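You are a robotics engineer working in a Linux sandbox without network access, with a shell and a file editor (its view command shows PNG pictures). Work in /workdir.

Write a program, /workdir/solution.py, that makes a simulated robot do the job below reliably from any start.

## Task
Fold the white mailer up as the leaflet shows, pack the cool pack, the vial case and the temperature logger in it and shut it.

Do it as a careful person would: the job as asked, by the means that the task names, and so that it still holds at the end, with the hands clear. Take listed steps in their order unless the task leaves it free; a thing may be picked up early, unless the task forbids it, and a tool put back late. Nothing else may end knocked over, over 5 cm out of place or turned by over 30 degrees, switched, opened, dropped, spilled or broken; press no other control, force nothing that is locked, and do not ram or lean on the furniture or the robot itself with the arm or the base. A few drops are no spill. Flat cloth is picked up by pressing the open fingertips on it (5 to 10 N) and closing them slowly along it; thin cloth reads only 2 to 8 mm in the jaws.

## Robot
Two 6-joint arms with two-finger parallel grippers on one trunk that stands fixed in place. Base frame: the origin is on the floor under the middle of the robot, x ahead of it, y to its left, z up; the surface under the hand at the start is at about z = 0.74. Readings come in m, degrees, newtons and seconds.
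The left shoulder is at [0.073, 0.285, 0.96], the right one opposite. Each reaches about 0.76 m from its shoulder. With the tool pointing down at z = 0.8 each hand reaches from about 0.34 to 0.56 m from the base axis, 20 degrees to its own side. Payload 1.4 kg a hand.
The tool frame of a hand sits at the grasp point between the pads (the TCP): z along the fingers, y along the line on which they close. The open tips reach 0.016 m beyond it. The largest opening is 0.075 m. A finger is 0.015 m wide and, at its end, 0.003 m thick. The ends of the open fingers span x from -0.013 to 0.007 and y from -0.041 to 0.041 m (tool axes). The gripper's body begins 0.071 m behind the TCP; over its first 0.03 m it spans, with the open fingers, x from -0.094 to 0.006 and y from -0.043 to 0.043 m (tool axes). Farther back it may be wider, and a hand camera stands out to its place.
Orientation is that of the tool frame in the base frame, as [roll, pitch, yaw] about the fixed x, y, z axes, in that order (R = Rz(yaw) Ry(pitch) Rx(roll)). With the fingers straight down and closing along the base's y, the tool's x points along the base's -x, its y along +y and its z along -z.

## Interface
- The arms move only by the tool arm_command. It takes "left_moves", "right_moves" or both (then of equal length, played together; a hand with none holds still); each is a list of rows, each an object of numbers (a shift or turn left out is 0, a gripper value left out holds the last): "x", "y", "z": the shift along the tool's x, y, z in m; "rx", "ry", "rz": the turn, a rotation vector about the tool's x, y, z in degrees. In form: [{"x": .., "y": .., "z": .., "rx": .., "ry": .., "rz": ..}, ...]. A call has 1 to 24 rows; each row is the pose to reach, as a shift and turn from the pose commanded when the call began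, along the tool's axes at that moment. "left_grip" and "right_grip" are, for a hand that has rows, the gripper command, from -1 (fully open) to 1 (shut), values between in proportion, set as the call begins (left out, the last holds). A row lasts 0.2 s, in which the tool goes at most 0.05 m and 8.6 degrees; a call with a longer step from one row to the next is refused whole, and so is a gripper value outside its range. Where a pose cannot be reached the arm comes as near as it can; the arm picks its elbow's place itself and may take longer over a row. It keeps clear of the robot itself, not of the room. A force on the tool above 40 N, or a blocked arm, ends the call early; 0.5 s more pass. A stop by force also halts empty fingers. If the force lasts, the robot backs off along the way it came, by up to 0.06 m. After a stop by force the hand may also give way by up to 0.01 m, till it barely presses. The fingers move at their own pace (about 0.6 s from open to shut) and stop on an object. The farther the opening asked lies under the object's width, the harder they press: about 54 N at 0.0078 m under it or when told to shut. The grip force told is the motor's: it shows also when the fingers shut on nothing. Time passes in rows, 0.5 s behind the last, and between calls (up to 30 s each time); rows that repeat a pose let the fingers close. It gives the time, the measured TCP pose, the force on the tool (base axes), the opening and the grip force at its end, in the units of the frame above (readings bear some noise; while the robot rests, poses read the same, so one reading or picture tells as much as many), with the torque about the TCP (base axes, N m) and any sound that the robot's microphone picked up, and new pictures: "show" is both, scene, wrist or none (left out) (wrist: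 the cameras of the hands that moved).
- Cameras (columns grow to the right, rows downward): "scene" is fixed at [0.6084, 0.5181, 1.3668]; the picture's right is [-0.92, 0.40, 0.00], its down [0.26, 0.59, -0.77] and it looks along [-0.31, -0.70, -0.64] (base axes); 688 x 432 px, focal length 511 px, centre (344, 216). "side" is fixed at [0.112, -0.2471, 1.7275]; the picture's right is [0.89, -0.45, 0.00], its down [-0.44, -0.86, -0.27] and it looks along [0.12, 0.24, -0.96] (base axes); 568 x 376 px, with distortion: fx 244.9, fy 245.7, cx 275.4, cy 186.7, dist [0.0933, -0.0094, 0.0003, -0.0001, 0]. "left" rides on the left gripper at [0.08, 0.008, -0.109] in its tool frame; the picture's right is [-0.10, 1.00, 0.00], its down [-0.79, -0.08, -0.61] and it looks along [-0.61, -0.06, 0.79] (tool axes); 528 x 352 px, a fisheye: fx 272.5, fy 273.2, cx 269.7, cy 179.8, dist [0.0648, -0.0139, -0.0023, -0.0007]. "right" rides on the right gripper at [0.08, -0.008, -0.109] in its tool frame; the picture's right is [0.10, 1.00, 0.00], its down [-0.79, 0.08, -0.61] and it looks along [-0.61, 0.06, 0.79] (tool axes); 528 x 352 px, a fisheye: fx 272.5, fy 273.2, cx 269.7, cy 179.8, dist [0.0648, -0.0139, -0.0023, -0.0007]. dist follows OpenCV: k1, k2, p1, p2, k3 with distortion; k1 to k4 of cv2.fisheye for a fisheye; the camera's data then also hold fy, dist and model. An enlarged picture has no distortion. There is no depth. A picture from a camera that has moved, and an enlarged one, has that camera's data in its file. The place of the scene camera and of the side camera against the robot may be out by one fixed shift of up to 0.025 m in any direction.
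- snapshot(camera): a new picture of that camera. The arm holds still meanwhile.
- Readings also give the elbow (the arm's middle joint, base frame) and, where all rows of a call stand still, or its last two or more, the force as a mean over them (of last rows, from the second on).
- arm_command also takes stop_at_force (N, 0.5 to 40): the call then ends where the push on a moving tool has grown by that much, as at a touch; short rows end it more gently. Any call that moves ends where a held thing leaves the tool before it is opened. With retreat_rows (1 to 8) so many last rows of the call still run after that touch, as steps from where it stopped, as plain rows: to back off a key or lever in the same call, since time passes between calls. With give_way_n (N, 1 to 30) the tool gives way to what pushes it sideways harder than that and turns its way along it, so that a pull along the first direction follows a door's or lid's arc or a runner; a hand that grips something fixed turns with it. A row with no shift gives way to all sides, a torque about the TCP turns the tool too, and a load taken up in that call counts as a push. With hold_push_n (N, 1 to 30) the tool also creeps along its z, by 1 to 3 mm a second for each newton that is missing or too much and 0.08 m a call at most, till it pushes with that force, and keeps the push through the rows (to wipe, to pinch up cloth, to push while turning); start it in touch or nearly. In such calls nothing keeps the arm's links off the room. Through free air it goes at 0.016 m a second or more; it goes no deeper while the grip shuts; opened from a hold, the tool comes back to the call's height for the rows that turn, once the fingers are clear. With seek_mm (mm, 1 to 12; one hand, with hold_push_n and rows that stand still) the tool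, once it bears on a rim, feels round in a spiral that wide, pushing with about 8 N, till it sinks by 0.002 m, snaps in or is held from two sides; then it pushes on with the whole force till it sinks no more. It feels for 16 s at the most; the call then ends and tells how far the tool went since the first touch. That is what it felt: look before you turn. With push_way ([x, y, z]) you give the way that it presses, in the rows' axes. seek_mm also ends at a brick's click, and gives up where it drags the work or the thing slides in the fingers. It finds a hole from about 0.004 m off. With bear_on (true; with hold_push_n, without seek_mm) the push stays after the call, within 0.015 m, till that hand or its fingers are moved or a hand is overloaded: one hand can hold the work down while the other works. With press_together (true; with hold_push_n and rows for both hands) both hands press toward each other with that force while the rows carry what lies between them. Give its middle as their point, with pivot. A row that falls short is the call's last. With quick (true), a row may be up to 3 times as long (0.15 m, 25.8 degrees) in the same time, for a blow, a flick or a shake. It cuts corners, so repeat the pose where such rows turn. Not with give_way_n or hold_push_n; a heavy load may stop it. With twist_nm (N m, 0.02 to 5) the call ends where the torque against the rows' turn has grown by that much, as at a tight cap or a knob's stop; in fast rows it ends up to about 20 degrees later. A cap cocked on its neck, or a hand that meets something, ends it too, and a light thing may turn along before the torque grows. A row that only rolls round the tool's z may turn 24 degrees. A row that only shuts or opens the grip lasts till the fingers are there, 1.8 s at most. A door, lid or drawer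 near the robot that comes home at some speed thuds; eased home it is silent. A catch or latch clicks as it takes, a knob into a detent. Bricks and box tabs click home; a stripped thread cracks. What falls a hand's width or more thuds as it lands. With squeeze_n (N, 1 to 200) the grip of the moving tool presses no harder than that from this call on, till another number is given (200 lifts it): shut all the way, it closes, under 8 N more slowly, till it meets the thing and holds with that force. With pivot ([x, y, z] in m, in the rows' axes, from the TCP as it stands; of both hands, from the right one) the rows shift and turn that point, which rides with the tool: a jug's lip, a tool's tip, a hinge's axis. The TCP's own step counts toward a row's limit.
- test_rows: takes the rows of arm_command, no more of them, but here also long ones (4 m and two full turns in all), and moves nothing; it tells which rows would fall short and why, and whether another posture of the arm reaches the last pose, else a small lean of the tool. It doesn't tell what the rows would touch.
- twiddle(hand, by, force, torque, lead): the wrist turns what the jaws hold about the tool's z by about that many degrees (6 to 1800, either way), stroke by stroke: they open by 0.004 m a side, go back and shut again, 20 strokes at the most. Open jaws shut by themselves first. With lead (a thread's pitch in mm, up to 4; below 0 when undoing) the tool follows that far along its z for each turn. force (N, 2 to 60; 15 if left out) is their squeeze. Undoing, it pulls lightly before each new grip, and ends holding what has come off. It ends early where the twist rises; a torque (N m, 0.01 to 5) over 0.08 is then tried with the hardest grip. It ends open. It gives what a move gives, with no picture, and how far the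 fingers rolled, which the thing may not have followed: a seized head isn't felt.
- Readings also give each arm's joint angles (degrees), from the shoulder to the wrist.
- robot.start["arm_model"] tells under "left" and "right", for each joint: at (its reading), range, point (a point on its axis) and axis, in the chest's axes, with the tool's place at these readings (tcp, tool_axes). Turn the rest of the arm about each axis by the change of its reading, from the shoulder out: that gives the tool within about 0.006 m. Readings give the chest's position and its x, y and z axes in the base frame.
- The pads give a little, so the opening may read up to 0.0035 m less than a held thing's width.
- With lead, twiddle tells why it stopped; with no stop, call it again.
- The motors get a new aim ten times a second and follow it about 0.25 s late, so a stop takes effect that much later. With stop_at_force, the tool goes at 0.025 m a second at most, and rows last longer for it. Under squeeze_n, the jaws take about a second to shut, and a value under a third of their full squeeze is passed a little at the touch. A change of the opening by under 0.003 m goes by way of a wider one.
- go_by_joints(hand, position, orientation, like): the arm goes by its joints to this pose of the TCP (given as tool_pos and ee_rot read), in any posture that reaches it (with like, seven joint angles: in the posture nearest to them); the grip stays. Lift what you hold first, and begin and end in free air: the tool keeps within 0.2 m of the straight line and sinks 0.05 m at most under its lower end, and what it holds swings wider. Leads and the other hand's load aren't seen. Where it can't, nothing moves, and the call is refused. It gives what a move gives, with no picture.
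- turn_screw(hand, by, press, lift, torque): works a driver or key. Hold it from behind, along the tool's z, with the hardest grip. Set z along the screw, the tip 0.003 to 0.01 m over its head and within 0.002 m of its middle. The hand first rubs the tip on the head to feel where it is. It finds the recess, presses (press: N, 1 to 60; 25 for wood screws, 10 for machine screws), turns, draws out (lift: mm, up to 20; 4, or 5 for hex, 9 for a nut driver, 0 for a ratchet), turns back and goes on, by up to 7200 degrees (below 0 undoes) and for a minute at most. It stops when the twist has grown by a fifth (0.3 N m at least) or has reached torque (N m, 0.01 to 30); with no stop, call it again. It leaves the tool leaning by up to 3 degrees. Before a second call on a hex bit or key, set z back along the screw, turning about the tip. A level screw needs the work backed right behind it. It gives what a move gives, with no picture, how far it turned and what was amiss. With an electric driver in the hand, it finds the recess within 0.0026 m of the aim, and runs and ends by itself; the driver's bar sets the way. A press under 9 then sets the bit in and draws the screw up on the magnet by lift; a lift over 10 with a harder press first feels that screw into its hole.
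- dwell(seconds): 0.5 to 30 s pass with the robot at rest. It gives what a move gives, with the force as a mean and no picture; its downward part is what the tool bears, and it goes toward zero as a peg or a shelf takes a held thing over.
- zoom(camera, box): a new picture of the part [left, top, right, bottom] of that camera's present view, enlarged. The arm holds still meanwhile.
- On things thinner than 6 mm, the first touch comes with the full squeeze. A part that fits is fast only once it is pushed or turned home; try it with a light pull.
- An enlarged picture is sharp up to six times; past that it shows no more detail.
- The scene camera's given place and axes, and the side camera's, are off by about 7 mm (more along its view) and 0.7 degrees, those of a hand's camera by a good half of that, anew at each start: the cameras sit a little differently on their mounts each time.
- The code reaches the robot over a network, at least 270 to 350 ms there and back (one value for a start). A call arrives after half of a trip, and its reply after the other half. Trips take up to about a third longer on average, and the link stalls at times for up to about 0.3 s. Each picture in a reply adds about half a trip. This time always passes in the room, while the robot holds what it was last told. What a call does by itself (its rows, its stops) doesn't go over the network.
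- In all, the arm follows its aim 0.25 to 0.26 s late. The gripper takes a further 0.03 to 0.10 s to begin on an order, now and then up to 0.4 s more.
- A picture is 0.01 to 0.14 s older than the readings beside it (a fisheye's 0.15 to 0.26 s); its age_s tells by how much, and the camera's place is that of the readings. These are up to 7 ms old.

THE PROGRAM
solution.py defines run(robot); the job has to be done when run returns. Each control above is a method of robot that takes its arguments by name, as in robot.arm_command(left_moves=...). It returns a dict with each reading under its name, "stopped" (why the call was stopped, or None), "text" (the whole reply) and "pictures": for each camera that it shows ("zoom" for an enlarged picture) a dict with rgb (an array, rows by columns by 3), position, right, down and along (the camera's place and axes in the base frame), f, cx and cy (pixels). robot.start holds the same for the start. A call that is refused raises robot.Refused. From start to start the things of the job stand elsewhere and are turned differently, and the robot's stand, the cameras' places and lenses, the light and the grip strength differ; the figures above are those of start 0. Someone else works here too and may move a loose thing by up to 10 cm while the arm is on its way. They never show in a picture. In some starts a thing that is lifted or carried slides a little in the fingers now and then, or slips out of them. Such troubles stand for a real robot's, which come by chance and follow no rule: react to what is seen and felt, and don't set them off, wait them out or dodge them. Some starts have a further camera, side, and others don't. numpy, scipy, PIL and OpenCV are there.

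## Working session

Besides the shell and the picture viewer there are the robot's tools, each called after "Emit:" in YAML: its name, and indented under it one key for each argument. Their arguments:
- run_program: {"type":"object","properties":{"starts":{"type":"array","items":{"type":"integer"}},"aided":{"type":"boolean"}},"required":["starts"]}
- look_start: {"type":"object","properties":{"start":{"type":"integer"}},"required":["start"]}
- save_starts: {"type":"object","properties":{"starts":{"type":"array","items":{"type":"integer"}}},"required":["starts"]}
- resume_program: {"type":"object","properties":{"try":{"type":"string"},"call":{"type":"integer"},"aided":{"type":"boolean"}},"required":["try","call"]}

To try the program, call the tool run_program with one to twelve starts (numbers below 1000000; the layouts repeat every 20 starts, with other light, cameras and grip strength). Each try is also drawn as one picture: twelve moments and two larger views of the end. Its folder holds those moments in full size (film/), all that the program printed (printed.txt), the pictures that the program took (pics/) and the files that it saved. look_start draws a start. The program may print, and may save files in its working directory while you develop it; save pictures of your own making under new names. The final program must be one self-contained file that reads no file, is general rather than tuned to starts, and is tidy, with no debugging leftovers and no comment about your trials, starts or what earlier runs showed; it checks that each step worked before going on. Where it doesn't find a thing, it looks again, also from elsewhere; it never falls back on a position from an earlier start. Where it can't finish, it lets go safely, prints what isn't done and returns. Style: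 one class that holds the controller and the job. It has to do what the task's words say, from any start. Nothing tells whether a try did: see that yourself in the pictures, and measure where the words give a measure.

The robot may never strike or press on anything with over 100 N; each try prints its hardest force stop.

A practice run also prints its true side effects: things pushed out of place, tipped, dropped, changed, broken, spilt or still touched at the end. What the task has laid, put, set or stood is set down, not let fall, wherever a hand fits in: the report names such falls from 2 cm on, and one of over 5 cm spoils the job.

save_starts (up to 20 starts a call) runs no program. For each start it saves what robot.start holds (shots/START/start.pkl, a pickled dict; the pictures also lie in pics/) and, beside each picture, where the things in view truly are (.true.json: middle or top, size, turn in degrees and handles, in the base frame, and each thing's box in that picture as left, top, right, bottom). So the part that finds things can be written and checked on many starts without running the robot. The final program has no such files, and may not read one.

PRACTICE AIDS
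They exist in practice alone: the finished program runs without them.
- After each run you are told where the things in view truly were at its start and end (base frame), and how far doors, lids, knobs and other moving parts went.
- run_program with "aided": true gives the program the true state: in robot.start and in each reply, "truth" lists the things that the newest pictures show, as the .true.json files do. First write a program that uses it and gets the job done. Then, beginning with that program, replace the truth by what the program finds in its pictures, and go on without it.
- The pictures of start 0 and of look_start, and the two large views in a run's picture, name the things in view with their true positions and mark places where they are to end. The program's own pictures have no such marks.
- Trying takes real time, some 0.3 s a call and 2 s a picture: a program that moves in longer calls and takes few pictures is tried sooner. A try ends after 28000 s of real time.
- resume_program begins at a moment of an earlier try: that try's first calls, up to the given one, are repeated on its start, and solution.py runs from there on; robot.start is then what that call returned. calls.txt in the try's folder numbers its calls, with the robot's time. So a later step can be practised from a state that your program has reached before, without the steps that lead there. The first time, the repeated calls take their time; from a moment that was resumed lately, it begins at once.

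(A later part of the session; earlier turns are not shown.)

```bash
cd /workdir; cat dev.py job.py kin.py
```

```text
import numpy as np, cv2, pickle, json, sys
from calib import *
import body, gapinfo
np.set_printoptions(precision=1,suppress=True,linewidth=200)
H=('left','right')
TIP=np.array([-1,0,16.])
SHORT={'front wall':'F','back wall':'B','lid':'lid','tuck flap':'tuck'}
for s_ in ('left','right'):
    for n,k in (('front ear','fe'),('back ear','be'),('outer wall','o'),('wall top','t'),('inner wall','i'),('lid wing','w')): SHORT[s_+' '+n]=s_[0].upper()+k
KP=np.array([80,80,80,10,10,10.])
FLEX=np.array([.03,.03,.03,.13,.13,.13])
class Dev:
    def __init__(s,robot,start=9,state=None):
        s.robot=robot; s.r=robot.start; s.out=open('log.txt','w'); s.n=0; s.ims=[]
        st=pickle.load(open(f'/workdir/shots/{start}/start.pkl','rb')); s.sc=st['pictures']['scene']
        X=pickle.load(open(f'/workdir/x{start}.pkl','rb'))
        s.arm={h:Arm(st['arm_model'][h],h) for h in H}
        for h in H: s.arm[h].x=X[h]
        s.q={h:joints(s.r,h) for h in H}
        x,y,a=json.load(open('/workdir/poses.json'))[str(start)]
        s.F=T([x,y,0.74],rz(np.degrees(a))); s.sc=moved(s.sc,fit_cam(s.sc,(x,y,a))[0])
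        s.ang={}; s.w={h:s.r[h+'_gripper_width']*1000 for h in H}
        s.f={h:np.zeros(3) for h in H}; s.at={h:TIP for h in H}; s.qn=dict(s.q); s.data=[]
        s.states={}; s.lim=6; s.watch=('F','B','lid','tuck','Lw','Rw','table')
        if state: s.n=state[1]; s.q,s.qn,s.f,s.at,s.F,s.w=pickle.load(open(f'/workdir/runs/{state[0]}/state.pkl','rb'))[s.n]; s.r=dict(s.r,truth=s.r.get('truth',[]))
    def log(s,*a): print(*a,file=s.out,flush=True); s.keep()
    def keep(s): s.states[s.n]=pickle.loads(pickle.dumps((s.q,s.qn,s.f,s.at,s.F,s.w)))
    def P(s,p,R,at=TIP):
        R=s.F[:3,:3]@R
        return T(s.F[:3,:3]@np.array(p)/1000+s.F[:3,3]-R@np.array(at)/1000,R)
    def aim(s,h): return s.arm[h].true(s.qn[h])
    def load(s,h,q,f):
        M,P,A,_=s.arm[h].K.chain(q+s.arm[h].x[:6]); c=M[:3,:3]@s.at[h]/1000+M[:3,3]
        return np.cross(A,c-P)@(s.F[:3,:3]@f)/KP*(1+FLEX)
    def now(s,h): q=joints(s.r,h); return s.arm[h].true(q-FLEX*(s.q[h]-q))
    def where(s,h,at=None):
        if at is None: at=s.at[h]
        M=np.linalg.inv(s.F)@s.now(h); return M[:3,3]*1000+M[:3,:3]@at
    def go(s,step=0.03,turn=7,hold=0,**kw):
        tg={h:kw.pop(h) for h in H if h in kw}
        tg={h:(v if isinstance(v,list) else [v]) for h,v in tg.items()}
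        tg={h:[(g if isinstance(g,tuple) else (g,(0,0,0))) for g in v] for h,v in tg.items()}
        path={h:[] for h in tg}; cur={h:(s.aim(h),s.f[h]) for h in tg}
        for k in range(max(map(len,tg.values()))):
            nx={h:v[min(k,len(v)-1)] for h,v in tg.items()}
            nx={h:(g,np.array(f,float)) for h,(g,f) in nx.items()}
            n=1
            for h in tg:
                d=diff(cur[h][0],nx[h][0]); df=np.linalg.norm(cur[h][1]-nx[h][1])
                n=max(n,int(np.ceil((np.linalg.norm(d[:3])+4*df)/1000/step)),int(np.ceil((np.linalg.norm(d[3:])+1.3*df)/turn)))
            for h in tg: path[h]+=[(interp(cur[h][0],nx[h][0],(i+1)/n),cur[h][1]+(nx[h][1]-cur[h][1])*(i+1)/n) for i in range(n)]
            cur=nx
        Q={}; QN={}
        for h in tg:
            path[h]+=[cur[h]]*hold; q=s.qn[h]; Q[h]=[]; QN[h]=[]; a=s.arm[h]
            for G,f in path[h]:
                q,e=a.solve(G,q); qc=q+s.load(h,q,f)
                if e>1e-3 or np.any(qc<a.K.lim[:,0]) or np.any(qc>a.K.lim[:,1]):
                    s.log('LIMIT',h,np.degrees(qc),e); qc=np.clip(qc,a.K.lim[:,0]+0.01,a.K.lim[:,1]-0.01); q=np.clip(q,a.K.lim[:,0]-0.2,a.K.lim[:,1]+0.2)
                Q[h].append(qc); QN[h].append(q)
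        N=len(Q[h])
        for k in H:
            if k+'_grip' in kw: s.w[k]=(1-kw[k+'_grip'])*37.5
        g,i=min((body.gap(*[body.arm_spheres(s.arm[k].K,Q[k][i] if k in Q else s.q[k],k,s.w[k]) for k in H]),i) for i in range(N))
        if g<0.013: s.log('GAP',round(g*1000),i,N,*gapinfo.info(s,{k:Q[k][i] if k in Q else s.q[k] for k in H}))
        g=min(body.platform_gap(body.arm_spheres(s.arm[k].K,q,k,s.w[k])) for k in Q for q in Q[k])
        if g<0.010: s.log('PLATFORM',round(g*1000))
        if getattr(s,'model',None) and hasattr(s.robot,'K'):
            import look
            for k in QN:
                worst={}
                for q in QN[k]:
                    for n in look.near(s,k,s.model,q,lim=s.lim):
                        if n[0] in s.watch and n[1]<worst.get(n[0],(0,99))[1]: worst[n[0]]=n
                if worst: s.log('NEAR',s.n+1,k[0],*worst.values())
        for i in range(0,N,24):
            a={}
            for h in tg:
                K=s.arm[h].K; A=np.linalg.inv(K.fk(s.q[h])); a[h+'_moves']=[]
                for q in Q[h][i:i+24]:
                    D=A@K.fk(q); a[h+'_moves'].append(dict(zip(('x','y','z','rx','ry','rz'),map(float,np.r_[D[:3,3],np.degrees(rlog(D[:3,:3]))]))))
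            s.r=s.robot.arm_command(**a,**kw); s.n+=1
            for h in tg:
                s.q[h]=Q[h][i:i+24][-1]; s.qn[h]=QN[h][i:i+24][-1]; s.f[h]=path[h][i:i+24][-1][1]
            for h in H: s.data.append((h,s.q[h],joints(s.r,h),s.r[h+'_wrist_force'],s.r[h+'_ft_torque']))
            extra=[k+': '+str(v) for k,v in s.r.items() if not (k in('t','text','stopped','truth','pictures') or k.startswith(('left_','right_','chest')) or 'allow a turn' in k or 'stops so far' in k)]
            if extra: s.log('  NOTE',extra)
            if s.r['stopped'] or any('reach' in e for e in extra):
                s.log('  STOP',s.r['stopped'])
                for h in (H if s.r['stopped'] else tg): s.q[h]=s.qn[h]=joints(s.r,h); s.f[h]=np.zeros(3)
                break
        return s.r
    def to(s,h,G,n=2,**kw):
        s.go(**{h:G},hold=1,**kw)
        for _ in range(n):
            E=G@np.linalg.inv(s.now(h))
            if np.linalg.norm(diff(G,s.now(h))[:3])<0.7: break
            A=s.aim(h); A[:3,3]+=(G[:3,3]-s.now(h)[:3,3])*0.8; s.go(**{h:A},hold=1)
    def grip(s,**g):
        s.go(**{h:(s.aim(h),s.f[h]) for h in g},hold=2,**{h+'_grip':float(np.clip(1-2*w/75,-1,1)) for h,w in g.items()})
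    def angles(s,r=None):
        out={}
        for t in (r or s.r).get('truth',[]):
            if 'now' in t: out[SHORT[t['name'][13:]]]=t['now']
            elif t['name']=='white mailer':
                c=np.linalg.inv(s.F)@np.r_[t['centre'],1]; out['pos']=[round(c[0]*1000),round(c[1]*1000),round(c[2]*1000),round(t['yaw']+90-np.degrees(np.arctan2(s.F[1,0],s.F[0,0]))),t['tilt']]
        s.ang=out
        return ' '.join(f'{k}={v}' for k,v in sorted(out.items()) if k=='pos' or abs(v)>0.5)
    def refit(s):
        P=[];Q=[]; PV={'front wall':(-51.5,0),'back wall':(51.5,0),'left outer wall':(0,93.4),'right outer wall':(0,-93.4)}
        for t in s.r['truth']:
            if t['name']=='white mailer': P.append((0,0));Q.append(t['centre'][:2]); yaw=np.radians(t['yaw']+90)
            if t['name'][13:] in PV: P.append(PV[t['name'][13:]]);Q.append(t['pivot'][:2])
        if not P: return
        P=np.array(P)/1000;Q=np.array(Q); p=P-P.mean(0); q=Q-Q.mean(0)
        if len(P)>2: yaw=np.arctan2((p[:,0]*q[:,1]-p[:,1]*q[:,0]).sum(),(p*q).sum())
        R=rz(np.degrees(yaw)); s.F=T(np.r_[Q.mean(0)-R[:2,:2]@P.mean(0),0.74],R)
    def show(s,name,hands=H,at=None):
        s.log(s.n,name,'|',*[f'{h[0]} {s.where(h,at)} e{diff(s.aim(h),s.now(h))[:3]} f{np.array(s.r[h+"_wrist_force"])}' for h in hands],'|',s.angles())
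    def pic(s,name,c=(30,0,30),size=130,cam='scene'):
        if cam=='scene':
            q=project(s.sc,(s.F@np.r_[np.array(c)/1000,1])[:3]); w=size; hh=size*0.628
            r=s.robot.zoom(camera='scene',box=[float(max(0,q[0]-w)),float(max(0,q[1]-hh)),float(q[0]+w),float(q[1]+hh)]); im=r['pictures']['zoom']['rgb']
        else:
            r=s.robot.snapshot(camera=cam); im=cv2.resize(r['pictures'][cam]['rgb'],(688,432))
        s.n+=1
        im=np.clip((im[:,:,::-1]/255.)**0.8*255,0,255).astype(np.uint8).copy()
        cv2.putText(im,name,(5,25),0,0.8,(0,0,255),2); s.ims.append(im)
        s.log(s.n,'PIC',name,s.angles(r))
        s.sheet()
    def sheet(s):
        for j in range(0,len(s.ims),12):
            I=s.ims[j:j+12]; k=2 if len(I)<=4 else 3
            I=[cv2.resize(i,(1380//k,866//k),interpolation=cv2.INTER_AREA) for i in I]
            while len(I)%k: I.append(0*I[0])
            cv2.imwrite('sheet%d.jpg'%(j//12),np.vstack([np.hstack(I[i:i+k]) for i in range(0,len(I),k)]))
    def save(s): s.keep(); pickle.dump(s.states,open('state.pkl','wb')); pickle.dump(s.data,open('data.pkl','wb')); s.log('calls',s.n)
from dev import *
SG={'left':1,'right':-1}; OTHER={'left':'right','right':'left'}
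def cs(a): return np.cos(np.radians(a)),np.sin(np.radians(a))
class Job(Dev):
    def W(s,h,p,z,x,f=(0,0,0),finger=None,w=None):
        """waypoint in own-side coordinates (v>0 is the hand's side); finger = direction of the finger whose pad edge is placed"""
        m=np.array([1,SG[h],1]); R=ori(m*z,m*x); w=s.w[h] if w is None else w
        s.at[h]=np.array([-1,0 if finger is None else np.sign(R[:,1]@(m*finger))*w/2,16])
        return s.P(m*p,R,s.at[h]),m*np.array(f,float)
    def mv(s,h,*W,w=None,**kw):
        if w is not None: kw[h+'_grip']=float(np.clip(1-2*w/75,-1,1))
        return s.go(**{h:list(W)},**kw)
    def press(s,h,u,v,f=18,t=25,w=75):
        z,x=(0,-cs(t)[1],-cs(t)[0]),(0,1,0)
        s.mv(h,s.W(h,(u,v,70),z,x),w=w)
        s.mv(h,s.W(h,(u,v,12),z,x),s.W(h,(u,v,4),z,x),s.W(h,(u,v,4),z,x,(0,0,-f)),hold=1); s.show('press',[h])
    def lift(s,h,dz=70):
        G=s.aim(h); U=G.copy(); U[2,3]+=dz/1000; s.mv(h,G,U)
    def pry_wing(s,h):
        z,x=(0.1,-0.14,-1),(-1,0,0); W=lambda v,w,f=(0,0,0): s.W(h,(170,v,w),z,x,f,finger=(0,1,0),w=75)
        s.mv(h,W(142,60),w=75); s.to(h,W(140,8)[0])
        s.mv(h,W(139,1,(0,0,-2)),hold=1); s.show('down',[h])
        s.mv(h,W(132,1,(0,-2,-2)),W(132,0.5,(0,-4.5,-2)),step=0.005,hold=1); s.show('push',[h])
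        E=lambda a: W(82.3+50*cs(a)[0],1+50*cs(a)[1],(0,-4.5*cs(a)[0],3-4.5*cs(a)[1]))
        s.mv(h,E(15),E(30),E(42),step=0.05,turn=8.5); s.show('lift',[h])
        s.mv(h,W(150,35)); s.show('free',[h])
    def raise_back(s,h):
        def W(a,v,r=118,n=2,f=0,push=0):
            c,n_=cs(a)
            return s.W(h,(51.5+r*c-n*n_,v,n*c+r*n_),(0.1*c,-0.88,-0.45),(-c,0,-n_),(-f*n_,-push,f*c),finger=(n_,0,-c),w=75)
        s.mv(h,W(0,150,n=35),w=75); s.to(h,W(0,140,n=8)[0])
        s.mv(h,W(0,138,n=3,f=-1.5),hold=1); s.show('down',[h])
        s.mv(h,W(0,125,n=3,f=-1.5,push=2),W(0,112,n=4,push=2),step=0.006); s.show('in',[h])
        s.mv(h,W(8,100,f=2,push=2),W(16,90,f=2,push=1),step=0.01); s.show('in',[h]); s.pic('under',(150,-80,30),90)
        s.mv(h,*[W(a,85,f=2) for a in range(25,96,10)],hold=1); s.show('raised',[h]); s.pic('raised',(50,-50,80),130)
        s.mv(h,*[W(a,85) for a in range(85,34,-10)],W(35,165)); s.show('out',[h])
    def flatten_back(s,h,top=163):
        def W(a,v=70,r=100,f=0,n=5):
            c,n_=cs(a)
            return s.W(h,(51.5+r*c+n*n_,v,1.5-n*c+r*n_),(-0.15*n_,-0.83,-0.55),(-1,0,0),(-f*n_,0,f*c))
        s.mv(h,W(28,165),w=0,hold=3)
        s.mv(h,W(28),*[W(a,f=2) for a in np.linspace(40,top,13)],hold=2); s.show('flat',[h]); s.pic('flat',(-20,0,30),130)
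        s.mv(h,*[W(a) for a in np.linspace(top,70,10)],W(70,170),hold=1); s.show('out',[h])
import numpy as np
from scipy.spatial.transform import Rotation as Rot
def rv(v): return Rot.from_rotvec(v).as_matrix()
def rlog(R): return Rot.from_matrix(R).as_rotvec()
def T(p,R):
    M=np.eye(4); M[:3,:3]=R; M[:3,3]=p; return M
def axrot(a,t):
    K=np.array([[0,-a[2],a[1]],[a[2],0,-a[0]],[-a[1],a[0],0]])
    return np.eye(3)+np.sin(t)*K+(1-np.cos(t))*K@K
IDX=[0,1,3,4,5,6]
class Kin:
    def __init__(s,m):
        s.q0=np.radians(m['at'])[IDX]; s.lim=np.radians(m['range'])[IDX]
        s.pt=np.array(m['point'])[IDX]+[0,0,0.96]; s.ax=np.array(m['axis'])[IDX]; s.ax/=np.linalg.norm(s.ax,axis=1)[:,None]
        s.T0=T(np.array(m['tcp'])+[0,0,0.96],Rot.from_matrix(np.array(m['tool_axes']).T).as_matrix())
    def chain(s,q):
        M=np.eye(4); P=[];A=[];Ms=[]
        for p,a,d in zip(s.pt,s.ax,q-s.q0):
            P.append(M[:3,:3]@p+M[:3,3]); A.append(M[:3,:3]@a)
            R=axrot(a,d); M=M@T(p-R@p,R); Ms.append(M)
        return M@s.T0,np.array(P),np.array(A),Ms
    def fk(s,q): return s.chain(q)[0]
    def jac(s,q):
        M,P,A,_=s.chain(q)
        return M,np.vstack([np.cross(A,M[:3,3]-P).T,A.T])
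    def ik(s,G,q=None,clip=False):
        q=(s.q0 if q is None else q).copy()
        for _ in range(60):
            M,J=s.jac(q); e=np.r_[G[:3,3]-M[:3,3],rlog(G[:3,:3]@M[:3,:3].T)*0.2]; J[3:]*=0.2
            if np.linalg.norm(e)<1e-5: break
            d=np.linalg.solve(J.T@J+1e-5*np.eye(6),J.T@e); q+=d*min(1,0.3/np.abs(d).max())
            q[2]=max(q[2],0.5)
            if clip: q=np.clip(q,s.lim[:,0],s.lim[:,1])
        return q,np.linalg.norm(e)
def ori(z,x):
    z=np.array(z,float); z/=np.linalg.norm(z); x=np.array(x,float); x-=z*(x@z); x/=np.linalg.norm(x)
    return np.stack([x,np.cross(z,x),z],1)
DOWN=np.diag([-1.,1,-1])
def rz(d): return axrot([0,0,1],np.radians(d))
def ry(d): return axrot([0,1,0],np.radians(d))
def rx(d): return axrot([1,0,0],np.radians(d))
def read(r,h): return T(r[h+'_tool_pos'],Rot.from_euler('xyz',r[h+'_ee_rot'],degrees=True).as_matrix())
def joints(r,h): return np.radians(r[h+'_joint angles'])[IDX]
def interp(A,B,t): return T(A[:3,3]+(B[:3,3]-A[:3,3])*t,A[:3,:3]@rv(rlog(A[:3,:3].T@B[:3,:3])*t))
def diff(A,B): return np.r_[(B[:3,3]-A[:3,3])*1000,np.degrees(rlog(B[:3,:3]@A[:3,:3].T))]
```

```bash
cd /workdir; cat exp2.py
```

```text
from job import *
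UP=np.array([0,0,1.])
def tilt(front=0,out=0): return np.array([np.tan(np.radians(front)),-np.tan(np.radians(out)),-1])
class J2(Job):
    def hold(d,h,u,v,w=75,f=(0,0,-20),out=25,front=0,bias=0,hi=60):
        z,x=tilt(front,out),(0,1,0)
        def W(ww,f=(0,0,0)):
            G=d.W(h,(u,v,ww),z,x,f); d.at[h]=d.at[h]+np.array([0,bias*np.sign(G[0][0,1]),0]); return G
        d.mv(h,W(hi),w=w); d.mv(h,W(12),W(4),W(4,f),hold=1); d.show('hold',[h])
    def pry(d,h,o,e,L,x,N=12,top=45,rows=2,P=3,ft=2,pitch=(0,0,0),key=None,lat=(0,0,0)):
        o,e=np.array(o,float),np.array(e,float); z=-UP+pitch
        W=lambda r,w,f=(0,0,0): d.W(h,o+e*(r+3)+UP*w,z,x,f)
        d.mv(h,W(L+12,50),w=0); d.to(h,W(L+7,8)[0])
        d.mv(h,W(L+5,1,-P*UP),hold=1); a=d.where(h)
        d.mv(h,W(L,1,-N/2*e-P*UP),W(L,0.5,-N*e-P*UP+lat),step=0.015,hold=1); b=d.where(h)
        def E(a):
            c,n=cs(a); return W(L*c,0.5+L*n,(-N*c-ft*n)*e+(-N*n+ft*c)*UP+lat)
        d.mv(h,*[E(a) for a in np.linspace(0,top,rows+1)[1:]],step=0.05,turn=8.5); c=d.where(h); d.angles(); mid=d.ang.get(key)
        d.mv(h,W(L+10,55)); A=d.angles()
        d.log(d.n,key,dict(N=N,rows=rows),'down',a,'push',b,'lift',c,'mid',mid,'rest',d.ang.get(key),'|',A)
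    def arc(d,h,o,e,L,z,x,slope,M,dep=12,along=0,lead=0):
        """function a -> waypoint of the closed fingertips pushing a flap round"""
        o,e=np.array(o,float),np.array(e,float); D=lambda a: e*cs(a)[0]+UP*cs(a)[1]
        R=ori(z,x)
        def W(a,k=1,dep=dep,off=0,dv=0):
            n=D(a+90); p=o+UP*1.5+L*D(a)-dep*D(max(a,slope))-(1.5+off)*n
            p=p-n*(3*abs(R[:,1]@n)+6.5*abs(R[:,0]@n)); p[2]=max(p[2],3*abs(R[2,1])+6.5*abs(R[2,0])); p[1]+=dv
            return d.W(h,p,z,x,k*((M/(L-dep)*1000+lead)*n-(along if a<slope else 0)*D(a)))
        return W
    def pry1(d,h,o,e,L,x,key,P=22,N=11,roll=24,PB=4,rows=3,gap=4,pitch=0,wo=75):
        o,e=np.array(o,float),np.array(e,float); m=np.array([1,SG[h],1])
        def W(r,w,t,f=0,pb=0,wd=75):
            c,n=cs(t); G=d.W(h,o+e*r+UP*(w+6.5*cs(pitch)[1]),(-UP*c+e*n)*cs(pitch)[0]-np.array(x)*cs(pitch)[1],x,-f*UP,finger=-e,w=wd)
            if f: d.at[h]=d.at[h]*[1,1-2*pb/f,1]
            return G
        r=L+gap-75
        d.mv(h,W(r,45,-2.3),w=75,squeeze_n=200); d.to(h,W(r,12,-2.3)[0])
        d.mv(h,W(r,4,-2.3),W(r,3,-2.3,P,PB),hold=1); a=d.where(h)
        d.mv(h,W(r+1,3,-2.3,P,PB,wd=73),w=0,squeeze_n=N,hold=3); w0=d.r[h+'_gripper_width']*1000; f0=np.array(d.r[h+'_wrist_force'])
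        wd=max(w0,60)
        d.mv(h,*[W(L-wd,3,t,P,-2,wd=wd) for t in np.linspace(-2.3,roll,rows+1)[1:]],turn=8.5,step=0.05); w1=d.r[h+'_gripper_width']*1000; d.angles(); mid=d.ang.get(key); f1=np.array(d.r[h+'_wrist_force'])
        d.mv(h,W(L-wd,3,roll,P/2,0,wd=wd),W(L-wd,3,roll/2,3,0,wd=wd),w=75,squeeze_n=200); d.mv(h,W(r,45,0)); A=d.angles()
        d.log(d.n,key,dict(P=P,N=N,roll=roll),'down',a,'w',round(w0,1),round(w1,1),'f',f0,f1,'mid',mid,'rest',d.ang.get(key),'|',A); d.refit()

    def lidarc(d,h,out=58):
        z,x=(0,-cs(out)[1],-cs(out)[0]),(-1,0,0); R=ori(z,x)
        def W(a,v,r=118,f=0,off=0,push=0):
            c,n_=cs(a); n=np.array([-n_,0,c]); p=np.array([51.5+r*c,v,1.5+r*n_])-n*(1.5+off+3*abs(R[:,1]@n)+6.5*abs(R[:,0]@n))
            p[2]=max(p[2],3*abs(R[2,1]))
            return d.W(h,p,z,x,f*n+[0,-push,0])
        return W
    def shovel(d,h,out=64):
        def W(a,v,r=118,n=0,f=0,push=0):
            c,n_=cs(a)
            return d.W(h,(51.5+r*c-n*n_,v,n*c+r*n_),(0,-cs(out)[1],-cs(out)[0]),(-c,0,-n_),(-f*n_,-push,f*c),finger=(n_,0,-c),w=75)
        return W
    def drag(d,h,u,v,du,dv=0,w=75,out=44):
        d.hold(h,u,v,w=w,f=(0,0,-7),out=out)
        z,x=tilt(0,out),(0,1,0); n=np.hypot(du,dv)
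        d.mv(h,d.W(h,(u,v,4),z,x,(3*du/n,3*dv/n,-7)),d.W(h,(u+du,v+dv,4),z,x,(3*du/n,3*dv/n,-7)),step=0.01); d.show('drag',[h]); d.lift(h,40); d.F=d.F@T([du/1000,dv*SG[h]/1000,0],np.eye(3)); d.refit()
    def see(d,name):
        A={}
        for c in ('side','scene'):
            r=d.robot.snapshot(camera=c); d.n+=1; d.angles(r); A.update(d.ang)
        d.log(d.n,'SEE',name,' '.join(f'{k}={v}' for k,v in sorted(A.items()) if k=='pos' or abs(v)>0.5))
    def raise_lid(d):
        d.pry1('right',(170,82.3,0),(0,1,0),50.2,(-1,0,0),'Rw',N=9,P=20,pitch=22,roll=22)
        W=d.shovel('right')
        d.mv('right',W(0,150,n=40),w=75)
        d.hold('left',-25,60,w=40,out=42)
        d.to('right',W(0,142,n=10)[0]); d.mv('right',W(0,140,n=2.7,f=-1),hold=1)
        d.mv('right',W(0,115,n=2.7,f=-0.5,push=1.5),W(0,85,n=3.5,push=2.5),W(0,66,n=4,push=4),W(15,66,f=2,push=1),step=0.009); d.show('15')
        d.mv('right',*[W(a,66,f=2.5) for a in (30,45,60,75,90,100)],step=0.02); d.show('102')
        d.mv('right',*[W(a,66) for a in (90,75,60,44)],W(44,160)); d.show('out')
    def home(d,h,w=None):
        d.mv(h,d.W(h,(-70,250,150),(0,0,-1),(-1,1,0)),w=w)
    def soft(d,h,n):
        M,P,A,_=d.arm[h].K.chain(d.qn[h]); c=M[:3,:3]@d.at[h]/1000+M[:3,3]; t=np.cross(A,c-P)@(d.F[:3,:3]@n)
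        return (t*t/KP*(1+FLEX)).sum()*1000
    def fold(d,h,o,e,k,R,rad,a0,a1,F,Fmax=lambda a:12,step=16,along=lambda a:0,tol=2,name='',floor=True):
        """o crease point, e flat direction, k raised direction; R(a)->(z,x); rad(a) radius of the tip"""
        o,e,k=[np.array(v,float) for v in (o,e,k)]; D=lambda a: e*cs(a)[0]+k*cs(a)[1]; m=np.array([1,SG[h],1])
        def off(a):
            Q=ori(*R(a)); n=D(a+90); return 1.5+3*abs(Q[:,1]@n)+6.5*abs(Q[:,0]@n)
        def W(a,f):
            p=o+rad(a)*D(a)-off(a)*D(a+90); Q=ori(*R(a)); p[2]=max(p[2],3*abs(Q[2,1])+6.5*abs(Q[2,0]))
            return d.W(h,p,*R(a),f*D(a+90)-(along(a) if f else 0)*D(a))
        a=a0; mid=(a0+a1)/2
        for it in range(20):
            b=min(a+step,a1); d.mv(h,W(b,F),step=0.012,hold=1)
            p=d.where(h)*m-o; r=np.hypot(p@e,p@k); a=(np.degrees(np.arctan2(p@k,p@e))-mid+180)%360-180+mid; a+=np.degrees(np.arcsin(min(1,off(a)/r)))
            d.angles(); d.log(d.n,name,f'to {b:.0f} F {F:.1f} -> a {a:.1f} r {r:.1f} side {p@np.cross(e,k):.1f}',np.array(d.r[h+'_wrist_force']),name,d.ang.get(name),d.ang.get('pos'))
            if a>a1-tol or (b==a1 and F>=Fmax(a)): break
            F=float(np.clip(F+(2.5 if b==a1 else 0.8)*np.radians(b-a)*r/max(d.soft(h,D(a+90)*m),1.2),0.5,Fmax(a)))
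        return W
    def fold2(d,h,o,e,k,L,R,rad,a0,a1,F,Fmax=lambda a:12,step=16,tol=2,name='',top=1e9,gain=0.8,slide=99,along=lambda a:0,**kw):
        o,e,k=[np.array(v,float) for v in (o,e,k)]; D=lambda a: e*cs(a)[0]+k*cs(a)[1]; m=np.array([1,SG[h],1])
        def off(a,r):
            Q=ori(*R(a)); X=FING@Q.T; ok=(X@D(a)+r<=max(L,r+1))&(X[:,2]+o[2]<=top)
            return 1.5+(X[ok]@D(a+90)).max()
        def W(a,f,r=None,gap=0):
            r=rad(a) if r is None else r
            p=o+r*D(a)-(off(a,r)+gap)*D(a+90); p[2]=max(p[2],-(FING@ori(*R(a))[2]).min())
            return d.W(h,p,*R(a),f*D(a+90)-(along(a) if f else 0)*D(a))
        def run():
            a=a0; mid=(a0+a1)/2; r=rad(a0); f=F
            for it in range(25):
                b=min(a+step,a1); d.mv(h,W(b,f,np.clip(rad(b),r-slide,r+slide)),step=0.012,hold=1)
                p=d.where(h)*m-o; rr=np.hypot(p@e,p@k); a=t=(np.degrees(np.arctan2(p@k,p@e))-mid+180)%360-180+mid
                for _ in range(3): r=rr*cs(a-t)[0]; a=t+np.degrees(np.arcsin(min(0.9,off(min(a,b),r)/rr)))
                d.angles(); d.log(d.n,name,f'to {b:.0f} F {f:.1f} -> a {a:.1f} r {r:.1f} side {p@np.cross(e,k):.1f}',np.array(d.r[h+'_wrist_force']),name,d.ang.get(name),d.ang.get('pos'))
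                if a>a1-tol or (b==a1 and f>=Fmax(a)): break
                f=float(np.clip(f+(2*gain if b==a1 else gain)*np.radians(b-a)*rr/max(d.soft(h,D(a+90)*m),1.2),0,Fmax(a)))
        return W,run
def _fing():
    P=[]
    for dd in np.arange(0,70,2.):
        th=np.interp(dd,[0,28,68],[3,7,24])
        for x in np.linspace(np.interp(dd,[0,50,60,70],[-8,-53,-70,-95]),5,12): P+=[(x+1,th,-dd),(x+1,-th,-dd)]
    return np.array(P)
FING=_fing()
def SW(d,h,v,w,t,p,wd,f=(0,0),u=-4):
    """inner finger's pad edge at (v,w); t outward tilt, p pitch to the front"""
    z=np.array([cs(p)[1],-cs(t)[1]*cs(p)[0],-cs(t)[0]*cs(p)[0]]); k=6*cs(p)[1]
    return d.W(h,(u,v+k*cs(t)[1],w+k*cs(t)[0]),z,(-1,0,0),(0,f[0],f[1]),finger=(0,-1,0),w=wd)
def inner(phi,r):
    c,n=cs(phi); p=np.array([93.4,60.5])+6.6*np.array(cs(45+phi/2))+r*np.array([c,n]); N=np.array([-n,c])
    return p-1.5*N,N
def boxhold(d,g,v=35,f=18):
    d.mv(g,d.W(g,(-30,150,150),tilt(18,30),(0,1,0)),w=0); d.hold(g,18,v,w=0,out=30,front=18,hi=100,f=(0,0,-f))
I=np.interp
def ears(d,h):
    g=OTHER[h]; S=h[0].upper(); boxhold(d,g,v=36)
    W,go=d.fold2(h,(51.5,90,18),(0,1,0),(-1,0,0),48,lambda a:(tilt(I(a,[30,100],[-4,18]),54),(-1,0.1,0)),lambda a:37,-25,102,1.2,Fmax=lambda a:4,name=S+'be',top=48,step=35,tol=5)
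    d.mv(h,d.W(h,(60,230,100),tilt(0,54),(-1,0.1,0)),d.W(h,(95,170,30),tilt(-4,54),(-1,0.1,0)),W(-45,0,gap=8),w=0)
    go()
    d.mv(h,*[W(a,0) for a in (80,55,30)],d.W(h,(25,175,45),tilt(10,50),(-1,0.1,0)))
    W,go=d.fold2(h,(51.5,90,22),(0,1,0),(-1,0,0),48,lambda a:(tilt(I(a,[30,90],[22,30]),I(a,[40,110],[45,32])),(0,1,0)),lambda a:37,40,168,1.0,Fmax=lambda a:4,name=S+'be',top=48,step=35,tol=3)
    d.mv(h,d.W(h,(15,200,60),tilt(22,45),(0,1,0)),d.W(h,(45,155,28),tilt(22,45),(0,1,0)),W(15,0,gap=3))
    go()
    d.mv(h,*[W(a,0) for a in (140,115,90,70)]); d.lift(h,55)
    W,go=d.fold2(h,(-51.5,90,16),(0,1,0),(1,0,0),48,lambda a:(tilt(I(a,[40,120],[18,0]),I(a,[0,60],[32,40])),(0,1,0)),lambda a:38,-40,164,1.2,Fmax=lambda a:4,name=S+'fe',top=48,step=35,tol=3)
    d.mv(h,d.W(h,(-100,125,85),tilt(18,32),(0,1,0)),W(-55,0,gap=5))
    go()
    d.mv(h,*[W(a,0) for a in (140,115,90,70)]); d.lift(h,65); d.home(h); d.show('done',[]); d.lift(g,110); d.home(g); d.refit()
def front(d,top=155):
    d.pry1('right',(-51.5,30,0),(-1,0,0),59,(0,1,0),'F',roll=22)
    z=tilt(33,18)
    d.mv('right',d.W('right',(-125,28,45),z,(0,1,0)),w=0)
    d.hold('left',27,45,w=28,out=42,f=(-2,0,-26),bias=-10)
    d.mv('right',d.W('right',(-120,28,4),z,(0,1,0)),hold=1)
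    d.mv('right',d.W('right',(-108,28,4),z,(0,1,0),(2,0,-0.5)),step=0.01,hold=1)
    W,go=d.fold2('right',(-51.5,28,1.5),(-1,0,0),(0,0,1),59,lambda a:(z,(0,1,0)),lambda a:I(a,[45,80],[57,47]),8,top,4.5,Fmax=lambda a:I(a,[130,140],[8,26]),along=lambda a:I(a,[20,50],[1.5,0]),name='F',slide=4,step=20); go()
    d.mv('right',*[W(a,0) for a in (145,130,110,90,70)],d.W('right',(-100,80,110),z,(0,1,0))); d.show('off',[]); d.home('right')
    d.lift('left'); d.home('left'); d.refit()
def back(d,top=160):
    d.hold('left',-5,148,w=75,out=44)
    W=d.lidarc('right')
    d.mv('right',d.W('right',(100,260,110),tilt(0,58),(-1,0,0)),W(28,180,r=105),w=0); d.mv('right',W(28,60,r=105))
    W=d.fold('right',(51.5,55,1.5),(1,0,0),(0,0,1),lambda a:(tilt(0,I(a,[105,135],[58,20])),(-1,0,0)),lambda a:I(a,[45,90,105,130],[105,80,66,45]),32,top,2,Fmax=lambda a:I(a,[130,140],[7,26]),name='B',tol=1.5,step=20)
    d.mv('right',*[W(a,0) for a in (145,130,110,90,70)]); d.mv('right',d.lidarc('right')(70,190,r=90),d.W('right',(20,260,130),tilt(0,45),(-1,0,0))); d.show('off',[]); d.home('right')
    d.mv('left',d.aim('left'),d.W('left',(-5,190,70),tilt(0,44),(0,1,0))); d.home('left'); d.refit()
def side(d,h,r0=18,pics=False):
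    g=OTHER[h]; S=h[0].upper()
    def sh(n):
        d.angles(); d.log(d.n,n,d.where(h),diff(d.aim(h),d.now(h))[:3],np.array(d.r[h+'_wrist_force']),'w',round(d.r[h+'_gripper_width']*1000,1),*[f'{k}={d.ang.get(k)}' for k in ('F','B',S+'o',S+'t',S+'i','pos')],*[f'{k}:{v}' for k,v in d.r.items() if 'sound' in k or 'hear' in k])
    pic=lambda n: d.pic(n,(0,90*SG[h],40),100)
    boxhold(d,g)
    d.mv(h,SW(d,h,250,80,58,12,0),SW(d,h,235,6,58,12,0),w=0); d.mv(h,SW(d,h,208,3,58,12,0),step=0.012)
    P=lambda a,R,t,p,wd=0,f=1: SW(d,h,93.4+R*cs(a)[0],1.5+R*cs(a)[1],t,p,wd,(-f*cs(a)[1],f*cs(a)[0]))
    d.mv(h,P(12,108,58,12),P(30,102,52,18),P(40,100,46,22),step=0.02)
    d.mv(h,P(55,96,44,25,64),w=64,hold=2)
    d.mv(h,P(70,90,42,28,64),P(88,82,42,28,64,2),step=0.02); sh('90')
    for phi,r,t,wd,f in ((125,r0,42,64,4),(150,r0,42,64,4.5),(172,r0+2,40,64,4.5),(180,38,38,61,2.5),(195,40,32,54,2.5),(215,40,24,44,2.5),(235,40,15,33,2),(252,40,7,22,1),(266,40,0,12,0)):
        p,N=inner(phi,r); p=p-N*3*max(0,cs(phi+t-90)[0])
        d.mv(h,SW(d,h,*p,t,28,wd,f*N-[3*(phi>175),0]),w=wd,step=0.012,hold=1,squeeze_n=25); sh(str(phi))
    d.mv(h,SW(d,h,85.3,20,0,28,9.6,(-3,0)),w=0,hold=5); sh('pinch')
    if d.r[h+'_gripper_width']>0.011: d.mv(h,SW(d,h,85.3,20,0,28,9.6,(-3,-6)),w=0,hold=5,squeeze_n=200); sh('hard')
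    d.mv(h,SW(d,h,85.3,20,0,28,9.6,(0,0)),w=max(25,d.r[h+'_gripper_width']*1000+15),hold=2,squeeze_n=200); sh('open'); d.lift(h,70); d.home(h); d.lift(g,100); d.home(g); d.refit()
def upright(d,h):
    z,x=tilt(5,54),(-1,0.1,0)
    d.mv(h,d.W(h,(60,230,100),z,x),d.W(h,(88,150,40),z,x),d.W(h,(85,78,40),z,x),w=0); d.mv(h,d.W(h,(55,78,40),z,x,(-1.5,0,0)),step=0.008,hold=2); d.show('B',[h])
    d.mv(h,d.W(h,(85,78,40),z,x),step=0.008); d.mv(h,d.W(h,(88,150,40),z,x),d.W(h,(20,230,100),z,x)); d.show('B',[h])
    z,x=tilt(18,32),(0,1,0)
    d.mv(h,d.W(h,(-90,150,90),z,x),d.W(h,(-80,78,45),z,x)); d.mv(h,d.W(h,(-54,78,45),z,x,(1.5,0,0)),step=0.008,hold=2); d.show('F',[h])
    d.mv(h,d.W(h,(-80,78,45),z,x),step=0.008); d.mv(h,d.W(h,(-90,150,90),z,x)); d.show('F',[h]); d.home(h)
def side2(d,h,r0=14,U=28,PP=48):
    g=OTHER[h]; S=h[0].upper()
    def sh(n):
        d.angles(); d.log(d.n,n,d.where(h),diff(d.aim(h),d.now(h))[:3],np.array(d.r[h+'_wrist_force']),'w',round(d.r[h+'_gripper_width']*1000,1),*[f'{k}={d.ang.get(k)}' for k in ('F','B',S+'o',S+'t',S+'i','pos')],*[f'{k}:{v}' for k,v in d.r.items() if 'sound' in k or 'hear' in k])
    pic=lambda n: d.pic(n,(0,90*SG[h],40),100)
    d.mv(h,SW(d,h,250,80,58,12,0,u=10),SW(d,h,235,6,58,12,0,u=10),w=0); d.mv(h,SW(d,h,208,3,58,12,0,u=10),step=0.012)
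    P=lambda a,R,t,p,wd=0,f=1,u=10: SW(d,h,93.4+R*cs(a)[0],1.5+R*cs(a)[1],t,p,wd,(-f*cs(a)[1],f*cs(a)[0]),u=u)
    d.mv(h,P(12,108,58,12),P(30,102,52,24,u=10),P(40,100,46,30,u=10),step=0.02); sh('40')
    d.mv(h,P(55,94,44,34,64,u=10),w=64,hold=2); sh('55')
    d.mv(h,P(65,80,42,34,64,1,u=10),step=0.02); sh('65')
    d.mv(h,P(78,72,42,34,64,1,u=10),step=0.02); sh('78')
    d.mv(h,P(90,70,42,34,64,2,u=10),step=0.02); sh('90')
    for top,r,t,wd,f,T_ in ((20,8,42,64,7,0),(40,8,42,64,7,1),(60,10,42,64,6,2),(80,12,38,64,6,3),(95,14,32,64,6,3.5),(105,16,25,64,6,3.5)):
        D=np.array(cs(110+top)); N=np.array(cs(200+top)); p=np.array([93.4,60.5])+6.6*np.array(cs(90+top))+r*D-1.5*N
        d.mv(h,SW(d,h,*p,t,34,wd,f*N+T_*D,u=10),step=0.012,hold=1); sh('t%d'%top)
    for phi,r,t,wd,f in ((205,38,28,50,2.5),(215,40,24,44,2.5),(230,42,17,38,2)):
        p,N=inner(phi,r); p=p-N*3*max(0,cs(phi+t-90)[0])
        d.mv(h,SW(d,h,*p,t,34,wd,f*N-[3*(phi>175),0],u=U),w=wd,step=0.012,hold=1,squeeze_n=15); sh(str(phi))
    d.mv(h,SW(d,h,78,22,6,34,22,(-2,0),u=U),SW(d,h,85.3,20,0,34,9.6,(-2,0),u=U),w=0,hold=4,step=0.02); sh('pinch')
    d.mv(h,SW(d,h,85.3,12,0,34,9.6,(-2,-10),u=U),step=0.012,hold=2); sh('press')
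    pic('pressed')
    d.mv(h,SW(d,h,85.3,16,0,34,9.6,(0,0),u=U),w=max(30,d.r[h+'_gripper_width']*1000+15),hold=2,squeeze_n=200); sh('open'); d.lift(h,70); d.home(h); d.lift(g,100); d.home(g); d.refit()
def side3(d,h,U=18,PP=40):
    g=OTHER[h]; S=h[0].upper()
    def sh(n):
        d.angles(); d.log(d.n,n,d.where(h),diff(d.aim(h),d.now(h))[:3],np.array(d.r[h+'_wrist_force']),'w',round(d.r[h+'_gripper_width']*1000,1),*[f'{k}={d.ang.get(k)}' for k in ('F','B',S+'o',S+'t',S+'i','pos')])
    boxhold(d,g)
    d.mv(h,SW(d,h,250,80,58,12,0,u=0),SW(d,h,235,6,58,12,0,u=0),w=0); d.mv(h,SW(d,h,208,3,58,12,0,u=0),step=0.012)
    P=lambda a,R,t,p,wd=0,f=1,u=10: SW(d,h,93.4+R*cs(a)[0],1.5+R*cs(a)[1],t,p,wd,(-f*cs(a)[1],f*cs(a)[0]),u=u)
    d.mv(h,P(12,108,58,12,u=0),P(30,102,52,24,u=5),P(40,100,46,30),step=0.02); sh('40')
    d.mv(h,P(55,94,44,36,64),w=64,hold=2); sh('55')
    d.mv(h,P(65,80,42,PP,64,1,u=14),P(78,72,42,PP,64,1,u=U),P(90,69,42,PP,64,2,u=U),step=0.02); sh('90')
    for top,r,t,wd,f,T_ in ((20,8,42,64,7,0),(40,8,42,64,7,1),(60,10,42,64,6,2),(80,12,38,64,6,3),(95,14,32,64,6,3.5),(105,16,25,64,6,3.5)):
        D=np.array(cs(110+top)); N=np.array(cs(200+top)); p=np.array([93.4,60.5])+6.6*np.array(cs(90+top))+r*D-1.5*N
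        d.mv(h,SW(d,h,*p,t,PP,wd,f*N+T_*D,u=U),step=0.012,hold=1); sh('t%d'%top)
    for phi,r,t,wd,f in ((205,38,24,50,2.5),(215,40,16,44,2.5),(230,44,6,40,2)):
        p,N=inner(phi,r); p=p-N*3*max(0,cs(phi+t-90)[0])
        d.mv(h,SW(d,h,*p,t,PP,wd,f*N-[3*(phi>175),0],u=U),w=wd,step=0.012,hold=1,squeeze_n=25); sh(str(phi))
    d.mv(h,SW(d,h,73,18,0,PP,22,(-1,0),u=U),SW(d,h,85.3,20,7,PP,9.6,(0,0),u=U),w=0,hold=4,step=0.02); sh('pinch')
    for t,f in ((0,0),(-8,4),(-15,6),(0,0)):
        d.mv(h,SW(d,h,85.3,19,t,PP,9.6,(0,-f),u=U),step=0.012,hold=2); sh('roll%d'%t)
    d.mv(h,SW(d,h,85.3,19,0,PP,9.6,(0,0),u=U),w=35,hold=2,squeeze_n=200); sh('open'); d.lift(h,70); d.home(h); d.lift(g,100); d.home(g); d.refit()
```

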